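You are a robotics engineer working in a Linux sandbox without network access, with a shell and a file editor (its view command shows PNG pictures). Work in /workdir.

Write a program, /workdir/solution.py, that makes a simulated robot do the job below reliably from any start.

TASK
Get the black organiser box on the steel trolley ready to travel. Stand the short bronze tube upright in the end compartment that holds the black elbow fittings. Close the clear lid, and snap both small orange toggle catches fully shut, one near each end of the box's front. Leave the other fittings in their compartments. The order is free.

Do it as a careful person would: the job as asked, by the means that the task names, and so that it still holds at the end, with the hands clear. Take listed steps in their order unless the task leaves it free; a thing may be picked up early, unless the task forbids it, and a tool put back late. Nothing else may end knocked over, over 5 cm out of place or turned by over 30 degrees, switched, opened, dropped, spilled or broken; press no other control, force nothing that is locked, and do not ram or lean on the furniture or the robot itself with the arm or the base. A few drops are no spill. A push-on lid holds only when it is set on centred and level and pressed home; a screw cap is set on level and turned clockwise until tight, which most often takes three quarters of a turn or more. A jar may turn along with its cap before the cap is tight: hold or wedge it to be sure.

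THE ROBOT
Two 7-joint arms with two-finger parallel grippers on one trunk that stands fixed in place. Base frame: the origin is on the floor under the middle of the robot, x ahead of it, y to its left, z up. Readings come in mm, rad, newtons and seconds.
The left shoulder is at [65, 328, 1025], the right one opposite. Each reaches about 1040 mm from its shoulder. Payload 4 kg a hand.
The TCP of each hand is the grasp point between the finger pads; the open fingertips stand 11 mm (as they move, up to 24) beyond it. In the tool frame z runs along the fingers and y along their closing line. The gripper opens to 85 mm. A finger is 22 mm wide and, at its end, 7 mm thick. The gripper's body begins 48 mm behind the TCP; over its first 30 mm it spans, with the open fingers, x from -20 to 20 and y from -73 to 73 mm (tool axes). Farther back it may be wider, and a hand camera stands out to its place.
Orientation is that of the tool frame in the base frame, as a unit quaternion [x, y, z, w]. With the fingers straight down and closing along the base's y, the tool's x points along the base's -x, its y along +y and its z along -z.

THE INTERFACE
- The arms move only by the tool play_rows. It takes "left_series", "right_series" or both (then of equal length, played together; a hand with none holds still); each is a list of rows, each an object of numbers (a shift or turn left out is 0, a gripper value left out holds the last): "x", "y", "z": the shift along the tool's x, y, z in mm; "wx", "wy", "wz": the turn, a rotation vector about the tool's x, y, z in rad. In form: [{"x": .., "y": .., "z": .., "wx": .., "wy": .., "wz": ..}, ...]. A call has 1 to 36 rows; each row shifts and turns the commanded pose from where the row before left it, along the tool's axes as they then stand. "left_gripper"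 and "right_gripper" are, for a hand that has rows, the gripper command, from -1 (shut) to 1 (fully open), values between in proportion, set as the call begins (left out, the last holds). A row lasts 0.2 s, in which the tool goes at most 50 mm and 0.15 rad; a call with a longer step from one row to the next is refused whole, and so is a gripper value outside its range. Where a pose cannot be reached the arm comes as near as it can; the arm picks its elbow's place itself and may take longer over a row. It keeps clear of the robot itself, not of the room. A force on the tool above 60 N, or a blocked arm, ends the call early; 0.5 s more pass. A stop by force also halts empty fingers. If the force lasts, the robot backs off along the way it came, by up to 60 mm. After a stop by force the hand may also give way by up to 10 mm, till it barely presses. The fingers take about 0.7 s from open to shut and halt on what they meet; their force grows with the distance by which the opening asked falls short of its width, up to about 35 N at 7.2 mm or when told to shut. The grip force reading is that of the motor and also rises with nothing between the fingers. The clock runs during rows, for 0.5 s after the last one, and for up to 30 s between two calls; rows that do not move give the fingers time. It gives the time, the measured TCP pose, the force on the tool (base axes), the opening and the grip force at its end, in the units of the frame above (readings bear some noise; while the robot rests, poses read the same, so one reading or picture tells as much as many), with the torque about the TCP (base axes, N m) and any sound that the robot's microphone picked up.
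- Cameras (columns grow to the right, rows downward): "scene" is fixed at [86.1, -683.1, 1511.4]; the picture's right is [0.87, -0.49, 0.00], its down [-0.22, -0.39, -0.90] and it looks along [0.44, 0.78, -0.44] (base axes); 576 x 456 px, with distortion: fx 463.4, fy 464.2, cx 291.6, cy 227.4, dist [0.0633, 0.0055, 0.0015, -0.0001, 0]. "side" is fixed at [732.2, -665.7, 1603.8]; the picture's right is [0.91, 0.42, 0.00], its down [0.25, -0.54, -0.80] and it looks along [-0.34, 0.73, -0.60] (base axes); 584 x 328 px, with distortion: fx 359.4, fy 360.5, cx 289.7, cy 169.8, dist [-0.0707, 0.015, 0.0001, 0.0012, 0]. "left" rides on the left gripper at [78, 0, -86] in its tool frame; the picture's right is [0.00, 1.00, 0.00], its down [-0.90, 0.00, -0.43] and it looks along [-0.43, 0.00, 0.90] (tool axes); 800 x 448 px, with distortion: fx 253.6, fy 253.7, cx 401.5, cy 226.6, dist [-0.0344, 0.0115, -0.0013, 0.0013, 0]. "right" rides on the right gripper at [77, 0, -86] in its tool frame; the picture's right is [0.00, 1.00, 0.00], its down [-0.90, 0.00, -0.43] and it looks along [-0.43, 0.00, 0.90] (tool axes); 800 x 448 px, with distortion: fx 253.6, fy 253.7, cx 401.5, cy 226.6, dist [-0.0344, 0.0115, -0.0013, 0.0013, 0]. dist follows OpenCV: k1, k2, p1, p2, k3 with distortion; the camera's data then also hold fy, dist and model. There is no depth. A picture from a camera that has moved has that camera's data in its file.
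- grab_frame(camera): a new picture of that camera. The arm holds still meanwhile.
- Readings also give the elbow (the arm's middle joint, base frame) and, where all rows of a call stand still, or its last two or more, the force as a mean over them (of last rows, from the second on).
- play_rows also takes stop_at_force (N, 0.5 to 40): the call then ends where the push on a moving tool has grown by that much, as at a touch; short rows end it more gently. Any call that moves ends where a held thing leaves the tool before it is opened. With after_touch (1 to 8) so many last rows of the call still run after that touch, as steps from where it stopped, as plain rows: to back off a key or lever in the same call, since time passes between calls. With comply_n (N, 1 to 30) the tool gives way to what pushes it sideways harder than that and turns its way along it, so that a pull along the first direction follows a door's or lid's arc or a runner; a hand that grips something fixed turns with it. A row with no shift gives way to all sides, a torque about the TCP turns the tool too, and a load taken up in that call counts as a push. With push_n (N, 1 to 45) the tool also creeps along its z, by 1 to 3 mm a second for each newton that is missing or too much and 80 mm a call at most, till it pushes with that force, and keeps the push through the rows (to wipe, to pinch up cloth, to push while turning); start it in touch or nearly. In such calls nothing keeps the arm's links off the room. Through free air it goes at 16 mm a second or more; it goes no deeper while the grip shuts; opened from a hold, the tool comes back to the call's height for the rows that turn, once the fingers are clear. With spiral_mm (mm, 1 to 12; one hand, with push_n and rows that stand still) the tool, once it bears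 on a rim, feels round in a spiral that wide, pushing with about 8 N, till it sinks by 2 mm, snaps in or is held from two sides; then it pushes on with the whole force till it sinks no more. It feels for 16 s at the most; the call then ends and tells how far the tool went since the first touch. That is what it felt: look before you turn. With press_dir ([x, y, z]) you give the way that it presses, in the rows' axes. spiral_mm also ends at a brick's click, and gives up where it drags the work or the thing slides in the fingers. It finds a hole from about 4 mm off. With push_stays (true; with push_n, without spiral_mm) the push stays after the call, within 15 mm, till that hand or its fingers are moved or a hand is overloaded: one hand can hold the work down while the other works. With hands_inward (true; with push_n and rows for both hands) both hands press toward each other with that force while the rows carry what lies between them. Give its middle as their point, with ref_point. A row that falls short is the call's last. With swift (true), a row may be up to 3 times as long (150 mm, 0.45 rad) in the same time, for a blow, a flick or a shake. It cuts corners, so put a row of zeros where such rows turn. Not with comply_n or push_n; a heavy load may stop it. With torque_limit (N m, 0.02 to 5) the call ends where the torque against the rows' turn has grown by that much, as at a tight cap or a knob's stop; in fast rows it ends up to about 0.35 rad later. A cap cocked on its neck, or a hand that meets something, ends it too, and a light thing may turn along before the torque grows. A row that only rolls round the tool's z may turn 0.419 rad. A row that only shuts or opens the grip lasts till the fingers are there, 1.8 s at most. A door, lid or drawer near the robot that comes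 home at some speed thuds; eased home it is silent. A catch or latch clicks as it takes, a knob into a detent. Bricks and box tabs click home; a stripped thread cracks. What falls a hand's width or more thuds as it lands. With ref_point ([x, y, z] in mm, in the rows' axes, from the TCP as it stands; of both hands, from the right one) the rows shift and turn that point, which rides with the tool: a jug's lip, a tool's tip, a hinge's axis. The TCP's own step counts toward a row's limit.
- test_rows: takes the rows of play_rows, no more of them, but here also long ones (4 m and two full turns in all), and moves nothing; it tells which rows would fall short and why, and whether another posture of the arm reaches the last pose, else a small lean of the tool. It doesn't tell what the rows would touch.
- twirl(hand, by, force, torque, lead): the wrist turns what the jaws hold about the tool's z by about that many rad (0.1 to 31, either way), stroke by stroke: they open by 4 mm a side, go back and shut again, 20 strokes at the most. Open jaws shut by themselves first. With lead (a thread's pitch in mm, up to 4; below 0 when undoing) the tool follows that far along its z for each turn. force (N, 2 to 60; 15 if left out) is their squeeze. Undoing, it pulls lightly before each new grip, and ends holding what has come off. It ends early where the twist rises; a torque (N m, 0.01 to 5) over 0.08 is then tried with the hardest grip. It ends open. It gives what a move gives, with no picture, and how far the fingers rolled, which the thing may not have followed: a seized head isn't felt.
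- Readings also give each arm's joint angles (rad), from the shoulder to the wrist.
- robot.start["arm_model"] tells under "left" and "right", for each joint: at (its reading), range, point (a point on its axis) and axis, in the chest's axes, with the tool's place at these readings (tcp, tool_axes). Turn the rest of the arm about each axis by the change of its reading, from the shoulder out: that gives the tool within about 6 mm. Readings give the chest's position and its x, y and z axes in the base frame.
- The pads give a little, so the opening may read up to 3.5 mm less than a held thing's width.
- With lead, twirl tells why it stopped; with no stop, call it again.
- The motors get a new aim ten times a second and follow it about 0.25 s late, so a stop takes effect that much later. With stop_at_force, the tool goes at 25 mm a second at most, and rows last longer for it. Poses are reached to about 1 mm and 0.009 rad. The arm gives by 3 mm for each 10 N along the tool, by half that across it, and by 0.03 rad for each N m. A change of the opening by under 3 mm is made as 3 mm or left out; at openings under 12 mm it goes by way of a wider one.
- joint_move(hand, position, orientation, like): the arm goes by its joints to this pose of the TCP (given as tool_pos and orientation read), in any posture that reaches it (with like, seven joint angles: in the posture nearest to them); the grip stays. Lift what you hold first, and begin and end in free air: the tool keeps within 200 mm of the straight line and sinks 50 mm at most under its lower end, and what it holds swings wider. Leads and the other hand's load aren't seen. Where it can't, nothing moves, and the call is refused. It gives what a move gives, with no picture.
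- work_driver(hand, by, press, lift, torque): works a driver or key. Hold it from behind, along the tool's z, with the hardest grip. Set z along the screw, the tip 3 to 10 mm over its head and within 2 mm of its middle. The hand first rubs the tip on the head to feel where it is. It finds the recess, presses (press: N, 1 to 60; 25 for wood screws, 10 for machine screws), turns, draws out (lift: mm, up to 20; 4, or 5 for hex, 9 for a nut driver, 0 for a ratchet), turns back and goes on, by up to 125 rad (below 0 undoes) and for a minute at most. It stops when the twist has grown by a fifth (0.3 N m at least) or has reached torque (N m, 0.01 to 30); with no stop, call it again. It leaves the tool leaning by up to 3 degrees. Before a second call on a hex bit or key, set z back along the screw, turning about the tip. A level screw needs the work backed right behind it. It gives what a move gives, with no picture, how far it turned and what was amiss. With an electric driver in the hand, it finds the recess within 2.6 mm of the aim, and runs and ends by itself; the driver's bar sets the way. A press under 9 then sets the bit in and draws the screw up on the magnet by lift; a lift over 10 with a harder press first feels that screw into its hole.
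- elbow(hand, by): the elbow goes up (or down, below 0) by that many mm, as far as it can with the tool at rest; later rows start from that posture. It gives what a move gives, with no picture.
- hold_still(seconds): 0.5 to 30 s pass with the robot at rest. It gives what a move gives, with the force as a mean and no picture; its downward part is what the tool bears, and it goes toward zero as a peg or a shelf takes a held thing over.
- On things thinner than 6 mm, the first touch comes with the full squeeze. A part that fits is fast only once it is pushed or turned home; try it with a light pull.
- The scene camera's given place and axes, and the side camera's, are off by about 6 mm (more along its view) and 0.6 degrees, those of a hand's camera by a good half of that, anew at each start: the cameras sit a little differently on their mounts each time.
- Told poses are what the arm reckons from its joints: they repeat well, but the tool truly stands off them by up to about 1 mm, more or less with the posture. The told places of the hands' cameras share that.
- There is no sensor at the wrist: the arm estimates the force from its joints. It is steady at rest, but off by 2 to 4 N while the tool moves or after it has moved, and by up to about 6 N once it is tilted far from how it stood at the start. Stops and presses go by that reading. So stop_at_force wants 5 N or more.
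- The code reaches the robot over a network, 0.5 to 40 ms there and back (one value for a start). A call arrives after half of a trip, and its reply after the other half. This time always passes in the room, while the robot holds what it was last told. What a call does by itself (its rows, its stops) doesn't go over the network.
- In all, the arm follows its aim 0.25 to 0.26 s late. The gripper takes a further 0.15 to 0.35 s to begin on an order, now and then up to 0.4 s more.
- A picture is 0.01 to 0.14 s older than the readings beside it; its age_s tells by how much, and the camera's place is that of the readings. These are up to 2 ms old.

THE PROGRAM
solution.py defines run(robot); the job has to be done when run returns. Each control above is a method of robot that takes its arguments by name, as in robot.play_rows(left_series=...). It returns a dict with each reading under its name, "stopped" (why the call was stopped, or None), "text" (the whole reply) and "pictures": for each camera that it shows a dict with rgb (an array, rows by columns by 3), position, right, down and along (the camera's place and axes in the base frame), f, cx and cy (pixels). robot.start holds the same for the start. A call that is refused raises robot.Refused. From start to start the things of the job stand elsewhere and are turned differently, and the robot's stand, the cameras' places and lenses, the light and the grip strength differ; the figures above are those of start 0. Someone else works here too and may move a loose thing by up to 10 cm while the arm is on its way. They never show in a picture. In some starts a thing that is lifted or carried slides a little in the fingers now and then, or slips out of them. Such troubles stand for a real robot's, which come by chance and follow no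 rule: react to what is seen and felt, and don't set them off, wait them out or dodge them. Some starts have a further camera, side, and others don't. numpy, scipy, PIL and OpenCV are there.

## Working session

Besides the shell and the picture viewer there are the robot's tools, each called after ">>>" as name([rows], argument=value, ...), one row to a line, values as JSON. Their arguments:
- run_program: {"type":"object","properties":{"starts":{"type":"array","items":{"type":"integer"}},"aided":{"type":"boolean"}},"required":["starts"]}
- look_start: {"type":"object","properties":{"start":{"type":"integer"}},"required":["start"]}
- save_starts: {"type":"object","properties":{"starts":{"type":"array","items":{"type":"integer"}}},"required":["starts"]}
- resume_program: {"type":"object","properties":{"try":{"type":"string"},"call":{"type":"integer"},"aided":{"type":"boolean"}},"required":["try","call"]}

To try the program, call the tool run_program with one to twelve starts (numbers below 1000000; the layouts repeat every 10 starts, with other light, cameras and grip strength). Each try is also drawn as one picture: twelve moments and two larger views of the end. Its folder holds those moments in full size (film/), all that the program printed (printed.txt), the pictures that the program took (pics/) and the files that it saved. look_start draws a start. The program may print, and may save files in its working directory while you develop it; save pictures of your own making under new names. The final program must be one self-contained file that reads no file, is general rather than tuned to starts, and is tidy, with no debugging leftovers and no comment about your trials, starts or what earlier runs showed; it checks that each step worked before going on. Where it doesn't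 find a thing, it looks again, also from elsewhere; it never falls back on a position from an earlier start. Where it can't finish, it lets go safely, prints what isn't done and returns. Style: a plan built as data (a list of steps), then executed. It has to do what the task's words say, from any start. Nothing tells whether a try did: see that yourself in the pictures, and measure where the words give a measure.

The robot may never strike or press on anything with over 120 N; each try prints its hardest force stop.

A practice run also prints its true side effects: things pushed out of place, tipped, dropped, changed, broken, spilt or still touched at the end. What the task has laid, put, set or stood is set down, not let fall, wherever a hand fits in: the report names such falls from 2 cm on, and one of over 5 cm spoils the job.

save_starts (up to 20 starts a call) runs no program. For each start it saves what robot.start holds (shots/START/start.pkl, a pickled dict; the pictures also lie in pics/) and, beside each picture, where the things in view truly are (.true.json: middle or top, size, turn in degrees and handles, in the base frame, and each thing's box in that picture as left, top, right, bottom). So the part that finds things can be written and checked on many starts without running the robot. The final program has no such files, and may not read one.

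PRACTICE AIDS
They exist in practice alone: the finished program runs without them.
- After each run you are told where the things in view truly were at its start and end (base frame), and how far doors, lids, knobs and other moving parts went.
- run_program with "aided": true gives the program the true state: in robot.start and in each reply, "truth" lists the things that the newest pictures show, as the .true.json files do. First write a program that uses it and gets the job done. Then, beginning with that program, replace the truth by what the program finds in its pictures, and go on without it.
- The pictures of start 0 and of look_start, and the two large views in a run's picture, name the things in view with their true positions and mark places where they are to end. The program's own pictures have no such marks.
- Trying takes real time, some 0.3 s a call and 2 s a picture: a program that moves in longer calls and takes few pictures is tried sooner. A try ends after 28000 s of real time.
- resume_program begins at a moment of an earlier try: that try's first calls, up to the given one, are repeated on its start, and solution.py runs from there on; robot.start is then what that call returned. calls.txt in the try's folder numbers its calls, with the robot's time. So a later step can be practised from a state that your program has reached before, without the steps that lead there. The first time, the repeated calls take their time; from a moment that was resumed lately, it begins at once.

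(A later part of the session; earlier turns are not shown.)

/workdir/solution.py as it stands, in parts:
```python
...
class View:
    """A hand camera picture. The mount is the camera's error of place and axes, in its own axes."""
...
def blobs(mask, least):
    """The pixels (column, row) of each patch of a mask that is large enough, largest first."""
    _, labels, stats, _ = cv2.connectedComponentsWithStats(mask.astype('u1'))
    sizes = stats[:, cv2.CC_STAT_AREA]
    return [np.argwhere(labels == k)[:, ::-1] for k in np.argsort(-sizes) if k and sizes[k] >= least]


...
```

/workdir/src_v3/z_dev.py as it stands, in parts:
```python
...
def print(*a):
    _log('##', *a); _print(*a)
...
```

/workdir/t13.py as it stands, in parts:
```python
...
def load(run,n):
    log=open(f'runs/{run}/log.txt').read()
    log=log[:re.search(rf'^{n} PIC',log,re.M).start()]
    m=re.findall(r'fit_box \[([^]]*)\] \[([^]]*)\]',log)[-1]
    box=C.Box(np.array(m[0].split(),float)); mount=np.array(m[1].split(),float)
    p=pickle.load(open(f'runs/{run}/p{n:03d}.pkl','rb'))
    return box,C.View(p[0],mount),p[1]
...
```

```bash
cd /workdir; python - <<'EOF'
import glob, json, os
for run in sorted(glob.glob('runs/016_*'))[:3]:
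    print(run)
    for j in sorted(glob.glob(f'{run}/pics/*_right.json')):
        d=json.load(open(j)); print('  ',os.path.basename(j)[:3], d['position'], d['along'])
EOF
```

```text
runs/016_start100
   000 [297.2, -336.0, 1213.9] [0.4314, -0.0005, -0.9021]
   009 [404.0, -69.5, 1322.5] [0.162, -0.0043, -0.9867]
   011 [487.2, -174.2, 1211.1] [-0.0042, -0.007, -1.0]
   014 [487.4, -58.1, 1211.8] [-0.0039, -0.0021, -1.0]
   016 [382.4, -118.5, 1155.2] [0.4114, 0.0055, -0.9114]
   019 [398.8, -120.7, 1220.9] [0.1714, -0.0021, -0.9852]
   021 [399.6, -121.5, 1220.7] [0.1629, -0.0018, -0.9866]
   023 [443.6, -122.7, 1147.4] [-0.0118, 0.0005, -0.9999]
   025 [479.9, -226.7, 1188.0] [0.0266, -0.0017, -0.9996]
   028 [447.7, 52.7, 1231.3] [0.1541, 0.0571, -0.9864]
   031 [522.6, 192.0, 1156.8] [0.2181, 0.1243, -0.968]
   034 [571.0, 219.6, 1121.2] [0.2187, 0.1242, -0.9678]
   041 [603.0, 248.8, 1089.5] [0.0427, 0.0678, -0.9968]
   044 [603.6, 248.5, 1060.3] [0.0372, 0.0678, -0.997]
   051 [607.6, -219.7, 1126.8] [0.0778, -0.0011, -0.997]
   061 [480.1, -226.5, 1187.8] [0.0266, -0.0011, -0.9997]
   064 [540.1, -219.1, 1160.6] [0.2464, -0.0009, -0.9692]
   068 [594.0, -219.1, 1125.7] [0.2543, -0.0023, -0.9671]
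   075 [399.9, -120.8, 1220.3] [0.1607, -0.0018, -0.987]
   077 [442.8, -121.9, 1146.5] [-0.0054, -0.0021, -1.0]
   080 [460.2, -121.6, 1332.8] [0.2847, -0.0013, -0.9586]
   095 [398.4, -120.5, 1220.5] [0.1638, -0.0012, -0.9865]
   098 [443.3, -120.8, 1146.6] [-0.0097, -0.0047, -1.0]
   132 [398.8, -121.1, 1221.6] [0.1664, 0.0041, -0.9861]
   134 [442.6, -123.7, 1146.1] [-0.0105, -0.0015, -0.9999]
   162 [400.8, -121.5, 1221.1] [0.1626, -0.0062, -0.9867]
   164 [444.4, -119.6, 1146.5] [-0.0083, 0.0022, -1.0]
runs/016_start101
   000 [296.2, -336.1, 1215.4] [0.4296, -0.0036, -0.9031]
   009 [402.8, -70.6, 1325.7] [0.1689, 0.0005, -0.9856]
   011 [464.9, -39.0, 1216.0] [-0.0082, 0.0001, -1.0]
   014 [479.3, 76.4, 1216.3] [-0.0054, 0.0062, -1.0]
   016 [366.8, 29.7, 1160.9] [0.4103, -0.0461, -0.9108]
   019 [386.3, 27.2, 1224.6] [0.174, -0.0189, -0.9846]
   021 [387.0, 27.3, 1223.5] [0.1645, -0.0247, -0.9861]
   023 [432.1, 22.9, 1149.6] [-0.0142, 0.0041, -0.9999]
   026 [455.8, -86.0, 1190.8] [0.0265, -0.0037, -0.9997]
   028 [454.7, 194.9, 1233.4] [0.1663, 0.0352, -0.9854]
   031 [465.1, 187.8, 1160.0] [0.2297, 0.1013, -0.968]
   035 [516.4, 210.8, 1123.6] [0.2291, 0.1005, -0.9682]
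   042 [543.0, 238.0, 1092.5] [0.0118, 0.0762, -0.997]
   045 [544.4, 239.7, 1062.9] [0.0116, 0.0769, -0.997]
   052 [584.0, -92.6, 1127.9] [0.0777, -0.0125, -0.9969]
   062 [455.8, -87.4, 1190.6] [0.0301, 0.0005, -0.9996]
   065 [518.1, -108.0, 1163.0] [0.2427, 0.0358, -0.9694]
   069 [571.7, -99.5, 1128.9] [0.2491, 0.0331, -0.9679]
   076 [387.3, 27.6, 1222.7] [0.1607, -0.0233, -0.9867]
   079 [431.2, 23.0, 1150.0] [-0.0067, 0.006, -1.0]
   081 [448.1, 21.5, 1334.7] [0.2821, -0.0341, -0.9588]
   096 [387.6, 27.2, 1224.6] [0.1612, -0.0171, -0.9868]
   099 [430.5, 24.1, 1149.5] [-0.0047, 0.0026, -1.0]
   133 [387.0, 28.2, 1223.4] [0.1614, -0.0193, -0.9867]
   135 [432.3, 19.8, 1150.0] [-0.0069, -0.0008, -1.0]
   162 [389.7, 24.3, 1225.0] [0.1672, -0.0115, -0.9859]
   164 [432.1, 22.3, 1149.7] [-0.0077, -0.0042, -1.0]
runs/016_start102
   000 [296.9, -335.6, 1214.8] [0.4298, 0.0028, -0.9029]
   009 [403.0, -68.5, 1324.1] [0.164, -0.0012, -0.9865]
   011 [494.1, -123.6, 1218.4] [-0.0035, -0.0012, -1.0]
   014 [496.3, -7.3, 1219.3] [-0.005, 0.0075, -1.0]
   016 [390.2, -65.8, 1163.1] [0.4094, -0.0025, -0.9124]
   019 [412.0, -69.3, 1222.1] [0.1647, 0.0068, -0.9863]
   021 [411.2, -67.7, 1221.7] [0.1624, -0.0016, -0.9867]
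   023 [454.6, -70.0, 1147.9] [-0.0009, 0.0028, -1.0]
   025 [493.4, -173.8, 1187.8] [0.0167, 0.0082, -0.9998]
   028 [461.4, 107.8, 1230.2] [0.1566, 0.0537, -0.9862]
   031 [530.6, 270.4, 1157.7] [0.2158, 0.1279, -0.968]
   034 [577.3, 297.5, 1121.6] [0.2153, 0.1271, -0.9682]
   041 [616.9, 320.7, 1090.1] [0.0657, 0.041, -0.997]
   044 [616.2, 319.1, 1060.7] [0.0658, 0.0406, -0.9971]
   051 [620.5, -166.5, 1126.6] [0.0767, -0.0013, -0.997]
   061 [493.3, -172.8, 1189.2] [0.0193, 0.0001, -0.9998]
   064 [554.2, -187.6, 1162.0] [0.2434, 0.0678, -0.9676]
   067 [608.2, -172.4, 1126.0] [0.2417, 0.0693, -0.9679]
   075 [410.9, -68.7, 1222.6] [0.1656, 0.007, -0.9862]
   077 [454.2, -68.3, 1147.9] [-0.0113, 0.0028, -0.9999]
   079 [474.5, -67.9, 1333.1] [0.2767, 0.0021, -0.9609]
   094 [412.7, -68.0, 1222.2] [0.1683, 0.0006, -0.9858]
   097 [453.9, -67.3, 1147.0] [-0.0063, -0.0003, -1.0]
   133 [411.7, -68.4, 1221.0] [0.161, 0.0018, -0.987]
   136 [455.8, -71.8, 1148.1] [-0.0059, -0.0029, -1.0]
   161 [412.6, -71.1, 1222.5] [0.1605, 0.0045, -0.987]
   163 [458.0, -70.1, 1147.7] [-0.0075, 0.0049, -1.0]
```

```bash
cd /workdir; cat > endcheck.py <<'EOF'
"""Montage of the last oblique look at the tube in the box (5 pictures before the look over the lid)."""
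import sys, glob, json, os
import numpy as np, cv2
from PIL import Image
import solution as S
tiles=[]
for run in sys.argv[1:]:
    js=sorted(glob.glob(f'{run}/pics/*_right.json'))
    k=[i for i,j in enumerate(js) if json.load(open(j))['position'][2]>1315 and json.load(open(j))['along'][0]>0.24 and i>3][0]
    j=js[k-4]
    rgb=np.array(Image.open(j[:-5]+'.png').convert('RGB'))
    v=S.View(dict(json.load(open(j)),rgb=rgb),np.zeros(6))
    c=S.blobs(v.bronze[:245],30)[0].mean(0).astype(int)
    pad=np.pad(rgb,((100,100),(100,100),(0,0)))
    crop=pad[c[1]+100-60:c[1]+100+60,c[0]+100-70:c[0]+100+70]
    crop=cv2.resize(crop,None,fx=2,fy=2,interpolation=cv2.INTER_CUBIC)
    cv2.putText(crop,run.split('start')[-1],(4,18),0,0.6,(255,255,0),2)
    tiles.append(crop)
while len(tiles)%5: tiles.append(np.zeros_like(tiles[0]))
Image.fromarray(np.vstack([np.hstack(tiles[i:i+5]) for i in range(0,len(tiles),5)])).save('pics/ends.png')
EOF
python endcheck.py runs/016_* runs/017_*
```

```text
(no output)
```

View /workdir/pics/ends.png

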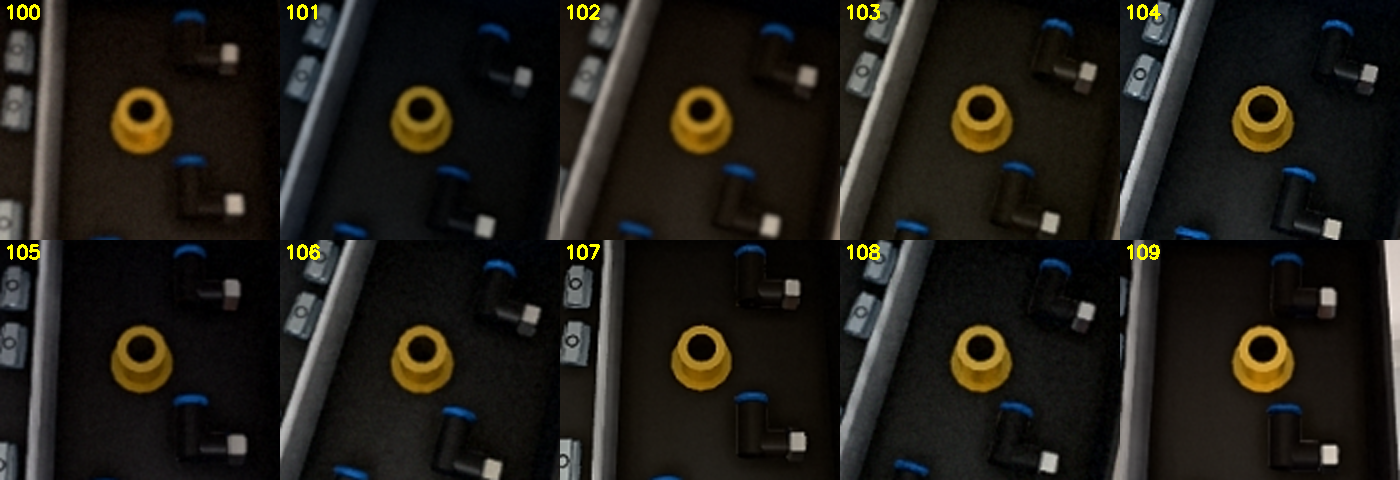

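>>> run_program(starts=[310,421,532,643,754,865,976,1087,1198,1209])

```text
start 310: the program ran to its end; ended at 262 s after 142 calls; force stops 0; side effects: none; picture: runs/018_start310/film.png
truly, at the start (base frame, mm): bronze bush middle [595.0, 235.0, 931.0], turned 154.0 degrees; organiser box front compartment top [586.0, -230.0, 924.0], turned 0.0 degrees; organiser box lid middle [675.0, -120.0, 1076.0], turned to 75.0 degrees (shut 0.0, open 100.0); near organiser catch middle [459.0, -245.0, 957.0], turned to 45.0 degrees (shut 0.0, open 70.0); far organiser catch middle [459.0, 5.0, 957.0], turned to 45.0 degrees (shut 0.0, open 70.0); six millimetre elbow fitting middle [507.0, -249.0, 932.0], turned -4.0 degrees; six millimetre elbow fitting middle [508.0, -210.0, 932.0], turned 0.0 degrees; six millimetre elbow fitting middle [548.0, -209.0, 932.0], turned 1.0 degrees; six millimetre elbow fitting middle [587.0, -249.0, 932.0], turned 0.0 degrees; slot nut middle [511.0, -154.0, 928.0], turned -5.0 degrees; slot nut middle [541.0, -153.0, 928.0], turned 4.0 degrees; slot nut middle [571.0, -153.0, 928.0], turned 0.0 degrees; organiser box middle [579.0, -120.0, 942.0], turned 0.0 degrees; six millimetre elbow fitting middle [663.0, -251.0, 932.0], turned -2.0 degrees; slot nut middle [630.0, -154.0, 928.0], turned -3.0 degrees; six millimetre push-in fitting middle [509.0, -44.0, 938.0], turned 2.0 degrees
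truly, at the end (base frame, mm): bronze bush middle [631.0, -214.0, 935.0], turned 123.0 degrees; organiser box front compartment top [591.0, -229.0, 924.0], turned 0.0 degrees; organiser box lid middle [591.0, -119.0, 973.0], turned to -0.0 degrees (shut 0.0, open 100.0); near organiser catch middle [475.0, -244.0, 970.0], turned to 0.0 degrees (shut 0.0, open 70.0); far organiser catch middle [475.0, 6.0, 970.0], turned to 0.0 degrees (shut 0.0, open 70.0); six millimetre elbow fitting middle [512.0, -248.0, 932.0], turned -4.0 degrees; six millimetre elbow fitting middle [513.0, -209.0, 932.0], turned 1.0 degrees; six millimetre elbow fitting middle [553.0, -208.0, 932.0], turned 1.0 degrees; six millimetre elbow fitting middle [592.0, -248.0, 932.0], turned 0.0 degrees; slot nut middle [516.0, -153.0, 928.0], turned -5.0 degrees; slot nut middle [546.0, -152.0, 928.0], turned 5.0 degrees; slot nut middle [576.0, -152.0, 928.0], turned 0.0 degrees; organiser box middle [584.0, -119.0, 942.0], turned 0.0 degrees; six millimetre elbow fitting middle [668.0, -249.0, 932.0], turned -2.0 degrees; slot nut middle [635.0, -153.0, 928.0], turned -3.0 degrees; six millimetre push-in fitting middle [514.0, -43.0, 938.0], turned 2.0 degrees
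truly, parts that move: organiser box lid turns from 0 (shut) to 100 (open) degrees: 75 at the start, -0 to 75 on the way, -0 at the end; near organiser catch turns from 0 (shut) to 70 (open) degrees: 45 at the start, 0 to 45.1 on the way, 0 at the end; far organiser catch turns from 0 (shut) to 70 (open) degrees: 45 at the start, -0 to 45.2 on the way, 0 at the end
find the compartment with the elbows: done
stand the tube in it: done
close the lid: done
snap the right catch: done
snap the left catch: done

start 421: the program ran to its end; ended at 301 s after 176 calls; force stops 0; side effects: none; picture: runs/018_start421/film.png
truly, at the start (base frame, mm): bronze bush middle [541.0, 224.0, 931.0], turned 135.0 degrees; organiser box front compartment top [561.0, -100.0, 924.0], turned -6.0 degrees; organiser box lid middle [662.0, -1.0, 1076.0], turned to 75.0 degrees (shut 0.0, open 100.0); near organiser catch middle [433.0, -101.0, 957.0], turned to 45.0 degrees (shut 0.0, open 70.0); far organiser catch middle [461.0, 147.0, 957.0], turned to 45.0 degrees (shut 0.0, open 70.0); six millimetre elbow fitting middle [481.0, -111.0, 932.0], turned -10.0 degrees; six millimetre push-in fitting middle [505.0, 93.0, 938.0], turned -5.0 degrees; six millimetre elbow fitting middle [560.0, -120.0, 932.0], turned -7.0 degrees; six millimetre elbow fitting middle [485.0, -72.0, 932.0], turned -6.0 degrees; six millimetre elbow fitting middle [526.0, -76.0, 932.0], turned -5.0 degrees; six millimetre push-in fitting middle [556.0, 86.0, 938.0], turned -6.0 degrees; six millimetre push-in fitting middle [581.0, 85.0, 938.0], turned -8.0 degrees; six millimetre elbow fitting middle [636.0, -129.0, 932.0], turned -8.0 degrees; six millimetre push-in fitting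 middle [607.0, 80.0, 938.0], turned -8.0 degrees; slot nut middle [495.0, -17.0, 928.0], turned -11.0 degrees; slot nut middle [525.0, -19.0, 928.0], turned -2.0 degrees
truly, at the end (base frame, mm): bronze bush middle [591.0, -67.0, 935.0], turned 55.0 degrees; organiser box front compartment top [564.0, -102.0, 924.0], turned -6.0 degrees; organiser box lid middle [576.0, 7.0, 973.0], turned to -0.0 degrees (shut 0.0, open 100.0); near organiser catch middle [447.0, -104.0, 970.0], turned to 0.0 degrees (shut 0.0, open 70.0); far organiser catch middle [475.0, 145.0, 970.0], turned to 0.0 degrees (shut 0.0, open 70.0); six millimetre elbow fitting middle [484.0, -112.0, 932.0], turned -10.0 degrees; six millimetre elbow fitting middle [563.0, -121.0, 932.0], turned -7.0 degrees; six millimetre elbow fitting middle [489.0, -73.0, 932.0], turned -6.0 degrees; six millimetre elbow fitting middle [529.0, -77.0, 932.0], turned -5.0 degrees; six millimetre elbow fitting middle [639.0, -131.0, 932.0], turned -8.0 degrees; slot nut middle [498.0, -18.0, 928.0], turned -11.0 degrees; slot nut middle [528.0, -20.0, 928.0], turned -2.0 degrees; slot nut middle [558.0, -24.0, 928.0], turned -6.0 degrees; slot nut middle [617.0, -31.0, 928.0], turned -10.0 degrees; organiser box middle [569.0, 8.0, 942.0], turned -6.0 degrees
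truly, parts that move: organiser box lid turns from 0 (shut) to 100 (open) degrees: 75 at the start, -0 to 75 on the way, -0 at the end; near organiser catch turns from 0 (shut) to 70 (open) degrees: 45 at the start, -0 to 45.1 on the way, 0 at the end; far organiser catch turns from 0 (shut) to 70 (open) degrees: 45 at the start, -0 to 45.2 on the way, 0 at the end
find the compartment with the elbows: done
stand the tube in it: the tube is no longer where it was seen
stand the tube in it: done
close the lid: done
snap the right catch: done
snap the left catch: done

start 532: the program ran to its end; ended at 266 s after 142 calls; force stops 0; side effects: none; picture: runs/018_start532/film.png
truly, at the start (base frame, mm): bronze bush middle [601.0, 309.0, 931.0], turned 139.0 degrees; organiser box front compartment top [597.0, -180.0, 924.0], turned 0.0 degrees; organiser box lid middle [686.0, -70.0, 1076.0], turned to 75.0 degrees (shut 0.0, open 100.0); near organiser catch middle [470.0, -195.0, 957.0], turned to 45.0 degrees (shut 0.0, open 70.0); far organiser catch middle [470.0, 55.0, 957.0], turned to 45.0 degrees (shut 0.0, open 70.0); six millimetre elbow fitting middle [518.0, -199.0, 932.0], turned -4.0 degrees; six millimetre elbow fitting middle [519.0, -160.0, 932.0], turned 0.0 degrees; six millimetre elbow fitting middle [559.0, -159.0, 932.0], turned 1.0 degrees; six millimetre elbow fitting middle [598.0, -199.0, 932.0], turned 0.0 degrees; slot nut middle [522.0, -104.0, 928.0], turned -5.0 degrees; slot nut middle [552.0, -103.0, 928.0], turned 4.0 degrees; slot nut middle [582.0, -103.0, 928.0], turned 0.0 degrees; six millimetre elbow fitting middle [674.0, -201.0, 932.0], turned -2.0 degrees; organiser box middle [590.0,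 -70.0, 942.0], turned 0.0 degrees; slot nut middle [641.0, -104.0, 928.0], turned -3.0 degrees; six millimetre push-in fitting middle [520.0, 6.0, 938.0], turned 2.0 degrees
truly, at the end (base frame, mm): bronze bush middle [641.0, -170.0, 935.0], turned 120.0 degrees; organiser box front compartment top [601.0, -180.0, 924.0], turned 0.0 degrees; organiser box lid middle [601.0, -70.0, 973.0], turned to -0.0 degrees (shut 0.0, open 100.0); near organiser catch middle [486.0, -195.0, 970.0], turned to 0.0 degrees (shut 0.0, open 70.0); far organiser catch middle [484.0, 55.0, 970.0], turned to 0.0 degrees (shut 0.0, open 70.0); six millimetre elbow fitting middle [523.0, -200.0, 932.0], turned -4.0 degrees; six millimetre elbow fitting middle [523.0, -160.0, 932.0], turned 1.0 degrees; six millimetre elbow fitting middle [563.0, -160.0, 932.0], turned 1.0 degrees; six millimetre elbow fitting middle [602.0, -199.0, 932.0], turned 0.0 degrees; slot nut middle [526.0, -104.0, 928.0], turned -5.0 degrees; slot nut middle [556.0, -103.0, 928.0], turned 5.0 degrees; slot nut middle [586.0, -103.0, 928.0], turned 0.0 degrees; six millimetre elbow fitting middle [679.0, -200.0, 932.0], turned -2.0 degrees; organiser box middle [594.0, -70.0, 942.0], turned 0.0 degrees; slot nut middle [645.0, -104.0, 928.0], turned -3.0 degrees; six millimetre push-in fitting middle [524.0, 6.0, 938.0], turned 2.0 degrees
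truly, parts that move: organiser box lid turns from 0 (shut) to 100 (open) degrees: 75 at the start, -0 to 75 on the way, -0 at the end; near organiser catch turns from 0 (shut) to 70 (open) degrees: 45 at the start, -0 to 45.1 on the way, 0 at the end; far organiser catch turns from 0 (shut) to 70 (open) degrees: 45 at the start, 0 to 45.2 on the way, 0 at the end
find the compartment with the elbows: done
stand the tube in it: done
close the lid: done
snap the right catch: done
snap the left catch: done

start 643: the program ran to its end; ended at 523 s after 317 calls; force stops 0; side effects: none; picture: runs/018_start643/film.png
truly, at the start (base frame, mm): bronze bush middle [568.0, 205.0, 931.0], turned -116.0 degrees; organiser box front compartment top [584.0, -180.0, 924.0], turned 0.0 degrees; organiser box lid middle [673.0, -70.0, 1076.0], turned to 75.0 degrees (shut 0.0, open 100.0); near organiser catch middle [457.0, -195.0, 957.0], turned to 45.0 degrees (shut 0.0, open 70.0); far organiser catch middle [457.0, 55.0, 957.0], turned to 45.0 degrees (shut 0.0, open 70.0); six millimetre elbow fitting middle [505.0, -199.0, 932.0], turned -4.0 degrees; six millimetre elbow fitting middle [506.0, -160.0, 932.0], turned 0.0 degrees; six millimetre elbow fitting middle [546.0, -159.0, 932.0], turned 1.0 degrees; six millimetre elbow fitting middle [585.0, -199.0, 932.0], turned 0.0 degrees; slot nut middle [509.0, -104.0, 928.0], turned -5.0 degrees; slot nut middle [539.0, -103.0, 928.0], turned 4.0 degrees; slot nut middle [569.0, -103.0, 928.0], turned 0.0 degrees; six millimetre elbow fitting middle [661.0, -201.0, 932.0], turned -2.0 degrees; organiser box middle [577.0, -70.0, 942.0], turned 0.0 degrees; slot nut middle [628.0, -104.0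, 928.0], turned -3.0 degrees; six millimetre push-in fitting middle [507.0, 6.0, 938.0], turned 2.0 degrees
truly, at the end (base frame, mm): bronze bush middle [622.0, -170.0, 935.0], turned 123.0 degrees; organiser box front compartment top [585.0, -181.0, 924.0], turned 0.0 degrees; organiser box lid middle [585.0, -71.0, 973.0], turned to -0.0 degrees (shut 0.0, open 100.0); near organiser catch middle [469.0, -196.0, 970.0], turned to 0.0 degrees (shut 0.0, open 70.0); far organiser catch middle [469.0, 54.0, 970.0], turned to 0.0 degrees (shut 0.0, open 70.0); six millimetre elbow fitting middle [507.0, -200.0, 932.0], turned -4.0 degrees; six millimetre elbow fitting middle [507.0, -161.0, 932.0], turned 0.0 degrees; six millimetre elbow fitting middle [548.0, -160.0, 932.0], turned 1.0 degrees; six millimetre elbow fitting middle [586.0, -200.0, 932.0], turned 0.0 degrees; slot nut middle [511.0, -105.0, 928.0], turned -5.0 degrees; slot nut middle [540.0, -104.0, 928.0], turned 4.0 degrees; slot nut middle [571.0, -104.0, 928.0], turned 0.0 degrees; six millimetre elbow fitting middle [663.0, -202.0, 932.0], turned -2.0 degrees; organiser box middle [578.0, -71.0, 942.0], turned 0.0 degrees; slot nut middle [630.0, -105.0, 928.0], turned -3.0 degrees; six millimetre push-in fitting middle [509.0, 5.0, 938.0], turned 2.0 degrees
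truly, parts that move: organiser box lid turns from 0 (shut) to 100 (open) degrees: 75 at the start, -0 to 75 on the way, -0 at the end; near organiser catch turns from 0 (shut) to 70 (open) degrees: 45 at the start, -0 to 45.1 on the way, 0 at the end; far organiser catch turns from 0 (shut) to 70 (open) degrees: 45 at the start, -0 to 45.2 on the way, 0 at the end
find the compartment with the elbows: done
stand the tube in it: the tube is no longer where it was seen
stand the tube in it: stopped in row 8 (left hand): the held thing left the tool; the commanded pose is now the measured one
stand the tube in it: it had to be turned up or brought into the open first
stand the tube in it: it had to be turned up or brought into the open first
stand the tube in it: stopped in row 5 (right hand): the held thing left the tool; the commanded pose is now the measured one
stand the tube in it: done
close the lid: done
snap the right catch: done
snap the left catch: done

start 754: the program ran to its end; ended at 259 s after 139 calls; force stops 0; side effects: none; picture: runs/018_start754/film.png
truly, at the start (base frame, mm): bronze bush middle [498.0, 178.0, 931.0], turned 174.0 degrees; organiser box front compartment top [584.0, -144.0, 924.0], turned -2.0 degrees; organiser box lid middle [678.0, -38.0, 1076.0], turned to 75.0 degrees (shut 0.0, open 100.0); near organiser catch middle [457.0, -153.0, 957.0], turned to 45.0 degrees (shut 0.0, open 70.0); far organiser catch middle [468.0, 96.0, 957.0], turned to 45.0 degrees (shut 0.0, open 70.0); six millimetre elbow fitting middle [505.0, -160.0, 932.0], turned -6.0 degrees; six millimetre elbow fitting middle [507.0, -120.0, 932.0], turned -2.0 degrees; six millimetre elbow fitting middle [584.0, -163.0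, 932.0], turned -3.0 degrees; six millimetre elbow fitting middle [547.0, -122.0, 932.0], turned -2.0 degrees; slot nut middle [513.0, -65.0, 928.0], turned -7.0 degrees; six millimetre push-in fitting middle [516.0, 45.0, 938.0], turned -1.0 degrees; slot nut middle [543.0, -65.0, 928.0], turned 2.0 degrees; six millimetre elbow fitting middle [661.0, -168.0, 932.0], turned -4.0 degrees; slot nut middle [573.0, -66.0, 928.0], turned -3.0 degrees; six millimetre push-in fitting middle [567.0, 41.0, 938.0], turned -2.0 degrees; six millimetre push-in fitting middle [592.0, 42.0, 938.0], turned -4.0 degrees
truly, at the end (base frame, mm): bronze bush middle [623.0, -133.0, 935.0], turned -179.0 degrees; organiser box front compartment top [585.0, -144.0, 924.0], turned -3.0 degrees; organiser box lid middle [590.0, -34.0, 973.0], turned to -0.0 degrees (shut 0.0, open 100.0); near organiser catch middle [469.0, -154.0, 970.0], turned to 0.0 degrees (shut 0.0, open 70.0); far organiser catch middle [480.0, 96.0, 970.0], turned to 0.0 degrees (shut 0.0, open 70.0); six millimetre elbow fitting middle [506.0, -160.0, 932.0], turned -6.0 degrees; six millimetre elbow fitting middle [508.0, -120.0, 932.0], turned -2.0 degrees; six millimetre elbow fitting middle [586.0, -163.0, 932.0], turned -3.0 degrees; six millimetre elbow fitting middle [549.0, -122.0, 932.0], turned -1.0 degrees; slot nut middle [514.0, -65.0, 928.0], turned -7.0 degrees; slot nut middle [544.0, -65.0, 928.0], turned 2.0 degrees; six millimetre elbow fitting middle [662.0, -168.0, 932.0], turned -4.0 degrees; slot nut middle [574.0, -66.0, 928.0], turned -3.0 degrees; organiser box middle [583.0, -34.0, 942.0], turned -3.0 degrees; slot nut middle [633.0, -70.0, 928.0], turned -6.0 degrees; slot nut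 middle [664.0, -71.0, 928.0], turned -4.0 degrees
truly, parts that move: organiser box lid turns from 0 (shut) to 100 (open) degrees: 75 at the start, -0 to 75 on the way, -0 at the end; near organiser catch turns from 0 (shut) to 70 (open) degrees: 45 at the start, -0 to 45.1 on the way, 0 at the end; far organiser catch turns from 0 (shut) to 70 (open) degrees: 45 at the start, 0 to 45.1 on the way, 0 at the end
find the compartment with the elbows: done
stand the tube in it: done
close the lid: done
snap the right catch: done
snap the left catch: done

start 865: the program ran to its end; ended at 304 s after 172 calls; force stops 0; side effects: none; picture: runs/018_start865/film.png
truly, at the start (base frame, mm): bronze bush middle [546.0, 217.0, 931.0], turned -17.0 degrees; organiser box front compartment top [663.0, -238.0, 924.0], turned 5.0 degrees; organiser box lid middle [742.0, -120.0, 1076.0], turned to 75.0 degrees (shut 0.0, open 100.0); near organiser catch middle [538.0, -264.0, 957.0], turned to 45.0 degrees (shut 0.0, open 70.0); far organiser catch middle [516.0, -15.0, 957.0], turned to 45.0 degrees (shut 0.0, open 70.0); six millimetre elbow fitting middle [586.0, -264.0, 932.0], turned 1.0 degrees; six millimetre elbow fitting middle [583.0, -225.0, 932.0], turned 6.0 degrees; slot nut middle [582.0, -169.0, 928.0], turned 0.0 degrees; six millimetre elbow fitting middle [623.0, -220.0, 932.0], turned 6.0 degrees; slot nut middle [611.0, -165.0, 928.0], turned 10.0 degrees; six millimetre elbow fitting middle [665.0, -257.0, 932.0], turned 5.0 degrees; slot nut middle [641.0, -162.0, 928.0], turned 5.0 degrees; six millimetre push-in fitting middle [570.0, -59.0, 938.0], turned 7.0 degrees; organiser box middle [646.0, -129.0, 942.0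], turned 5.0 degrees; six millimetre push-in fitting middle [621.0, -56.0, 938.0], turned 6.0 degrees; slot nut middle [700.0, -158.0, 928.0], turned 2.0 degrees
truly, at the end (base frame, mm): bronze bush middle [699.0, -222.0, 935.0], turned -52.0 degrees; organiser box front compartment top [665.0, -237.0, 924.0], turned 5.0 degrees; organiser box lid middle [655.0, -127.0, 973.0], turned to -0.0 degrees (shut 0.0, open 100.0); near organiser catch middle [550.0, -262.0, 970.0], turned to 0.0 degrees (shut 0.0, open 70.0); far organiser catch middle [529.0, -13.0, 970.0], turned to 0.0 degrees (shut 0.0, open 70.0); six millimetre elbow fitting middle [588.0, -263.0, 932.0], turned 1.0 degrees; six millimetre elbow fitting middle [585.0, -224.0, 932.0], turned 5.0 degrees; slot nut middle [583.0, -168.0, 928.0], turned 0.0 degrees; six millimetre elbow fitting middle [625.0, -220.0, 932.0], turned 6.0 degrees; slot nut middle [613.0, -164.0, 928.0], turned 9.0 degrees; six millimetre elbow fitting middle [667.0, -256.0, 932.0], turned 5.0 degrees; slot nut middle [643.0, -162.0, 928.0], turned 5.0 degrees; six millimetre push-in fitting middle [572.0, -58.0, 938.0], turned 7.0 degrees; organiser box middle [648.0, -128.0, 942.0], turned 5.0 degrees; six millimetre push-in fitting middle [624.0, -56.0, 938.0], turned 5.0 degrees; slot nut middle [702.0, -158.0, 928.0], turned 2.0 degrees
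truly, parts that move: organiser box lid turns from 0 (shut) to 100 (open) degrees: 75 at the start, -0 to 75 on the way, -0 at the end; near organiser catch turns from 0 (shut) to 70 (open) degrees: 45 at the start, -0 to 45.1 on the way, 0 at the end; far organiser catch turns from 0 (shut) to 70 (open) degrees: 45 at the start, -0 to 45.2 on the way, 0 at the end
find the compartment with the elbows: done
stand the tube in it: the tube has been moved
stand the tube in it: done
close the lid: done
snap the right catch: done
snap the left catch: done

start 976: the program ran to its end; ended at 266 s after 143 calls; force stops 0; side effects: none; picture: runs/018_start976/film.png
truly, at the start (base frame, mm): bronze bush middle [493.0, 298.0, 931.0], turned -159.0 degrees; organiser box front compartment top [570.0, -180.0, 924.0], turned 0.0 degrees; organiser box lid middle [659.0, -70.0, 1076.0], turned to 75.0 degrees (shut 0.0, open 100.0); near organiser catch middle [443.0, -195.0, 957.0], turned to 45.0 degrees (shut 0.0, open 70.0); far organiser catch middle [443.0, 55.0, 957.0], turned to 45.0 degrees (shut 0.0, open 70.0); six millimetre elbow fitting middle [491.0, -199.0, 932.0], turned -4.0 degrees; six millimetre elbow fitting middle [492.0, -160.0, 932.0], turned 0.0 degrees; six millimetre elbow fitting middle [532.0, -159.0, 932.0], turned 1.0 degrees; six millimetre elbow fitting middle [571.0, -199.0, 932.0], turned 0.0 degrees; slot nut middle [495.0, -104.0, 928.0], turned -5.0 degrees; slot nut middle [525.0, -103.0, 928.0], turned 4.0 degrees; slot nut middle [555.0, -103.0, 928.0], turned 0.0 degrees; six millimetre elbow fitting middle [647.0, -201.0, 932.0], turned -2.0 degrees; organiser box middle [563.0, -70.0, 942.0],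 turned 0.0 degrees; slot nut middle [614.0, -104.0, 928.0], turned -3.0 degrees; six millimetre push-in fitting middle [493.0, 6.0, 938.0], turned 2.0 degrees
truly, at the end (base frame, mm): bronze bush middle [611.0, -167.0, 935.0], turned -175.0 degrees; organiser box front compartment top [572.0, -180.0, 924.0], turned 0.0 degrees; organiser box lid middle [572.0, -70.0, 973.0], turned to -0.0 degrees (shut 0.0, open 100.0); near organiser catch middle [456.0, -195.0, 970.0], turned to 0.0 degrees (shut 0.0, open 70.0); far organiser catch middle [456.0, 55.0, 970.0], turned to 0.0 degrees (shut 0.0, open 70.0); six millimetre elbow fitting middle [494.0, -199.0, 932.0], turned -4.0 degrees; six millimetre elbow fitting middle [494.0, -160.0, 932.0], turned 0.0 degrees; six millimetre elbow fitting middle [534.0, -159.0, 932.0], turned 1.0 degrees; six millimetre elbow fitting middle [573.0, -199.0, 932.0], turned 0.0 degrees; slot nut middle [497.0, -104.0, 928.0], turned -5.0 degrees; slot nut middle [527.0, -103.0, 928.0], turned 4.0 degrees; slot nut middle [558.0, -103.0, 928.0], turned 0.0 degrees; six millimetre elbow fitting middle [650.0, -201.0, 932.0], turned -2.0 degrees; organiser box middle [565.0, -70.0, 942.0], turned 0.0 degrees; slot nut middle [617.0, -104.0, 928.0], turned -3.0 degrees; slot nut middle [648.0, -104.0, 928.0], turned -1.0 degrees
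truly, parts that move: organiser box lid turns from 0 (shut) to 100 (open) degrees: 75 at the start, -0 to 75 on the way, -0 at the end; near organiser catch turns from 0 (shut) to 70 (open) degrees: 45 at the start, -0 to 45.1 on the way, 0 at the end; far organiser catch turns from 0 (shut) to 70 (open) degrees: 45 at the start, -0 to 45.2 on the way, 0 at the end
find the compartment with the elbows: done
stand the tube in it: done
close the lid: done
snap the right catch: done
snap the left catch: done

start 1087: the program ran to its end; ended at 265 s after 144 calls; force stops 0; side effects: none; picture: runs/018_start1087/film.png
truly, at the start (base frame, mm): bronze bush middle [514.0, 197.0, 931.0], turned -162.0 degrees; organiser box front compartment top [643.0, -242.0, 924.0], turned -1.0 degrees; organiser box lid middle [734.0, -134.0, 1076.0], turned to 75.0 degrees (shut 0.0, open 100.0); near organiser catch middle [516.0, -255.0, 957.0], turned to 45.0 degrees (shut 0.0, open 70.0); far organiser catch middle [520.0, -5.0, 957.0], turned to 45.0 degrees (shut 0.0, open 70.0); six millimetre elbow fitting middle [564.0, -260.0, 932.0], turned -5.0 degrees; six millimetre elbow fitting middle [565.0, -221.0, 932.0], turned -1.0 degrees; six millimetre elbow fitting middle [606.0, -221.0, 932.0], turned 0.0 degrees; slot nut middle [570.0, -165.0, 928.0], turned -6.0 degrees; six millimetre elbow fitting middle [643.0, -261.0, 932.0], turned -1.0 degrees; slot nut middle [599.0, -164.0, 928.0], turned 3.0 degrees; slot nut middle [630.0, -165.0, 928.0], turned -1.0 degrees; organiser box middle [638.0, -132.0, 942.0], turned -1.0 degrees; six millimetre push-in fitting middle [570.0, -55.0, 938.0], turned 1.0 degrees; six millimetre elbow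 fitting middle [720.0, -264.0, 932.0], turned -3.0 degrees; slot nut middle [689.0, -167.0, 928.0], turned -4.0 degrees
truly, at the end (base frame, mm): bronze bush middle [683.0, -229.0, 935.0], turned 177.0 degrees; organiser box front compartment top [647.0, -242.0, 924.0], turned -1.0 degrees; organiser box lid middle [648.0, -132.0, 973.0], turned to -0.0 degrees (shut 0.0, open 100.0); near organiser catch middle [531.0, -255.0, 970.0], turned to 0.0 degrees (shut 0.0, open 70.0); far organiser catch middle [534.0, -5.0, 970.0], turned to 0.0 degrees (shut 0.0, open 70.0); six millimetre elbow fitting middle [568.0, -260.0, 932.0], turned -5.0 degrees; six millimetre elbow fitting middle [569.0, -221.0, 932.0], turned 0.0 degrees; six millimetre elbow fitting middle [609.0, -221.0, 932.0], turned 0.0 degrees; slot nut middle [573.0, -165.0, 928.0], turned -6.0 degrees; six millimetre elbow fitting middle [647.0, -261.0, 932.0], turned -1.0 degrees; slot nut middle [603.0, -164.0, 928.0], turned 4.0 degrees; slot nut middle [633.0, -165.0, 928.0], turned -1.0 degrees; organiser box middle [641.0, -132.0, 942.0], turned -1.0 degrees; six millimetre push-in fitting middle [572.0, -55.0, 938.0], turned 1.0 degrees; six millimetre elbow fitting middle [724.0, -263.0, 932.0], turned -3.0 degrees; slot nut middle [692.0, -166.0, 928.0], turned -4.0 degrees
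truly, parts that move: organiser box lid turns from 0 (shut) to 100 (open) degrees: 75 at the start, -0 to 75 on the way, -0 at the end; near organiser catch turns from 0 (shut) to 70 (open) degrees: 45 at the start, -0 to 45.1 on the way, 0 at the end; far organiser catch turns from 0 (shut) to 70 (open) degrees: 45 at the start, 0 to 45.2 on the way, 0 at the end
find the compartment with the elbows: done
stand the tube in it: done
close the lid: done
snap the right catch: done
snap the left catch: done

start 1198: the program ran to its end; ended at 299 s after 174 calls; force stops 0; side effects: none; picture: runs/018_start1198/film.png
truly, at the start (base frame, mm): bronze bush middle [584.0, 203.0, 931.0], turned -152.0 degrees; organiser box front compartment top [630.0, -154.0, 924.0], turned 0.0 degrees; organiser box lid middle [719.0, -44.0, 1076.0], turned to 75.0 degrees (shut 0.0, open 100.0); near organiser catch middle [503.0, -169.0, 957.0], turned to 45.0 degrees (shut 0.0, open 70.0); far organiser catch middle [503.0, 81.0, 957.0], turned to 45.0 degrees (shut 0.0, open 70.0); six millimetre elbow fitting middle [551.0, -173.0, 932.0], turned -4.0 degrees; six millimetre elbow fitting middle [552.0, -134.0, 932.0], turned 0.0 degrees; six millimetre elbow fitting middle [592.0, -133.0, 932.0], turned 1.0 degrees; six millimetre elbow fitting middle [631.0, -173.0, 932.0], turned 0.0 degrees; slot nut middle [555.0, -78.0, 928.0], turned -5.0 degrees; slot nut middle [585.0, -77.0, 928.0], turned 4.0 degrees; six millimetre push-in fitting middle [553.0, 32.0, 938.0], turned 2.0 degrees; slot nut middle [615.0, -77.0, 928.0], turned 0.0 degrees; six millimetre elbow fitting middle [707.0, -175.0, 932.0], turned -2.0 degrees; six millimetre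 push-in fitting middle [605.0, 30.0, 938.0], turned 1.0 degrees; organiser box middle [623.0, -44.0, 942.0], turned 0.0 degrees
truly, at the end (base frame, mm): bronze bush middle [668.0, -141.0, 935.0], turned -62.0 degrees; organiser box front compartment top [632.0, -154.0, 924.0], turned 0.0 degrees; organiser box lid middle [632.0, -44.0, 973.0], turned to -0.0 degrees (shut 0.0, open 100.0); near organiser catch middle [516.0, -169.0, 970.0], turned to 0.0 degrees (shut 0.0, open 70.0); far organiser catch middle [516.0, 81.0, 970.0], turned to 0.0 degrees (shut 0.0, open 70.0); six millimetre elbow fitting middle [553.0, -173.0, 932.0], turned -4.0 degrees; six millimetre elbow fitting middle [554.0, -134.0, 932.0], turned 0.0 degrees; six millimetre elbow fitting middle [594.0, -133.0, 932.0], turned 1.0 degrees; six millimetre elbow fitting middle [633.0, -173.0, 932.0], turned 0.0 degrees; slot nut middle [557.0, -78.0, 928.0], turned -5.0 degrees; slot nut middle [587.0, -77.0, 928.0], turned 4.0 degrees; slot nut middle [617.0, -77.0, 928.0], turned 0.0 degrees; six millimetre elbow fitting middle [709.0, -175.0, 932.0], turned -2.0 degrees; organiser box middle [625.0, -44.0, 942.0], turned 0.0 degrees; slot nut middle [676.0, -78.0, 928.0], turned -3.0 degrees; six millimetre push-in fitting middle [555.0, 32.0, 938.0], turned 2.0 degrees
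truly, parts that move: organiser box lid turns from 0 (shut) to 100 (open) degrees: 75 at the start, -0 to 75 on the way, -0 at the end; near organiser catch turns from 0 (shut) to 70 (open) degrees: 45 at the start, -0 to 45.1 on the way, 0 at the end; far organiser catch turns from 0 (shut) to 70 (open) degrees: 45 at the start, 0 to 45.2 on the way, 0 at the end
find the compartment with the elbows: done
stand the tube in it: stopped in row 9 (right hand): the held thing left the tool; the commanded pose is now the measured one
stand the tube in it: done
close the lid: done
snap the right catch: done
snap the left catch: done

start 1209: the program ran to its end; ended at 286 s after 165 calls; force stops 0; side effects: none; picture: runs/018_start1209/film.png
truly, at the start (base frame, mm): bronze bush middle [654.0, 116.0, 931.0], turned 108.0 degrees; organiser box front compartment top [600.0, -265.0, 924.0], turned -6.0 degrees; organiser box lid middle [700.0, -165.0, 1076.0], turned to 75.0 degrees (shut 0.0, open 100.0); near organiser catch middle [472.0, -268.0, 957.0], turned to 45.0 degrees (shut 0.0, open 70.0); far organiser catch middle [497.0, -19.0, 957.0], turned to 45.0 degrees (shut 0.0, open 70.0); six millimetre elbow fitting middle [520.0, -277.0, 932.0], turned -10.0 degrees; six millimetre elbow fitting middle [524.0, -238.0, 932.0], turned -5.0 degrees; six millimetre elbow fitting middle [564.0, -241.0, 932.0], turned -5.0 degrees; slot nut middle [533.0, -182.0, 928.0], turned -11.0 degrees; six millimetre elbow fitting middle [599.0, -285.0, 932.0], turned -6.0 degrees; slot nut middle [563.0, -184.0, 928.0], turned -1.0 degrees; slot nut middle [593.0, -187.0, 928.0], turned -6.0 degrees; organiser box middle [604.0, -155.0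, 942.0], turned -6.0 degrees; six millimetre elbow fitting middle [675.0, -294.0, 932.0], turned -8.0 degrees; six millimetre push-in fitting middle [542.0, -73.0, 938.0], turned -4.0 degrees; slot nut middle [652.0, -194.0, 928.0], turned -9.0 degrees
truly, at the end (base frame, mm): bronze bush middle [641.0, -259.0, 935.0], turned 170.0 degrees; organiser box front compartment top [601.0, -267.0, 924.0], turned -6.0 degrees; organiser box lid middle [612.0, -157.0, 973.0], turned to -0.0 degrees (shut 0.0, open 100.0); near organiser catch middle [484.0, -270.0, 970.0], turned to 0.0 degrees (shut 0.0, open 70.0); far organiser catch middle [509.0, -21.0, 970.0], turned to 0.0 degrees (shut 0.0, open 70.0); six millimetre elbow fitting middle [521.0, -278.0, 932.0], turned -10.0 degrees; six millimetre elbow fitting middle [525.0, -239.0, 932.0], turned -5.0 degrees; six millimetre elbow fitting middle [565.0, -242.0, 932.0], turned -5.0 degrees; slot nut middle [534.0, -183.0, 928.0], turned -11.0 degrees; six millimetre elbow fitting middle [600.0, -286.0, 932.0], turned -6.0 degrees; slot nut middle [564.0, -186.0, 928.0], turned -1.0 degrees; slot nut middle [594.0, -188.0, 928.0], turned -6.0 degrees; organiser box middle [605.0, -156.0, 942.0], turned -6.0 degrees; six millimetre elbow fitting middle [676.0, -295.0, 932.0], turned -8.0 degrees; six millimetre push-in fitting middle [543.0, -74.0, 938.0], turned -4.0 degrees; slot nut middle [653.0, -196.0, 928.0], turned -9.0 degrees
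truly, parts that move: organiser box lid turns from 0 (shut) to 100 (open) degrees: 75 at the start, -0 to 75 on the way, -0 at the end; near organiser catch turns from 0 (shut) to 70 (open) degrees: 45 at the start, -0 to 45.1 on the way, 0 at the end; far organiser catch turns from 0 (shut) to 70 (open) degrees: 45 at the start, 0 to 45.2 on the way, 0 at the end
find the compartment with the elbows: done
stand the tube in it: the tube is no longer where it was seen
stand the tube in it: done
close the lid: done
snap the right catch: done
snap the left catch: done
```

```bash
cd /workdir; python endcheck.py runs/018_start{310,421,532,643,754,865,976,1087,1198,1209}
cat > tubetrack.py <<'EOF'
"""Montage of every close look at the tube in a run."""
import sys, glob, json, os
import numpy as np, cv2
from PIL import Image
import solution as S
tiles=[]
for run in sys.argv[1:]:
    for j in sorted(glob.glob(f'{run}/pics/*_right.json'))[1:]:
        d=json.load(open(j))
        if not (1140<d['position'][2]<1175 and 0.1<np.hypot(*d['along'][:2])<0.36): continue
        rgb=np.array(Image.open(j[:-5]+'.png').convert('RGB'))
        crop=rgb[:260,200:600].copy()
        crop=cv2.resize(crop,None,fx=0.85,fy=0.85,interpolation=cv2.INTER_AREA)
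        cv2.putText(crop,run.split('start')[-1]+' '+os.path.basename(j)[:3],(4,18),0,0.6,(255,0,0),2)
        tiles.append(crop)
while len(tiles)%4: tiles.append(np.zeros_like(tiles[0]))
Image.fromarray(np.vstack([np.hstack(tiles[i:i+4]) for i in range(0,len(tiles),4)])).save('pics/track.png')
EOF
python tubetrack.py runs/018_start643 runs/018_start1198
```

```text
(no output)
```

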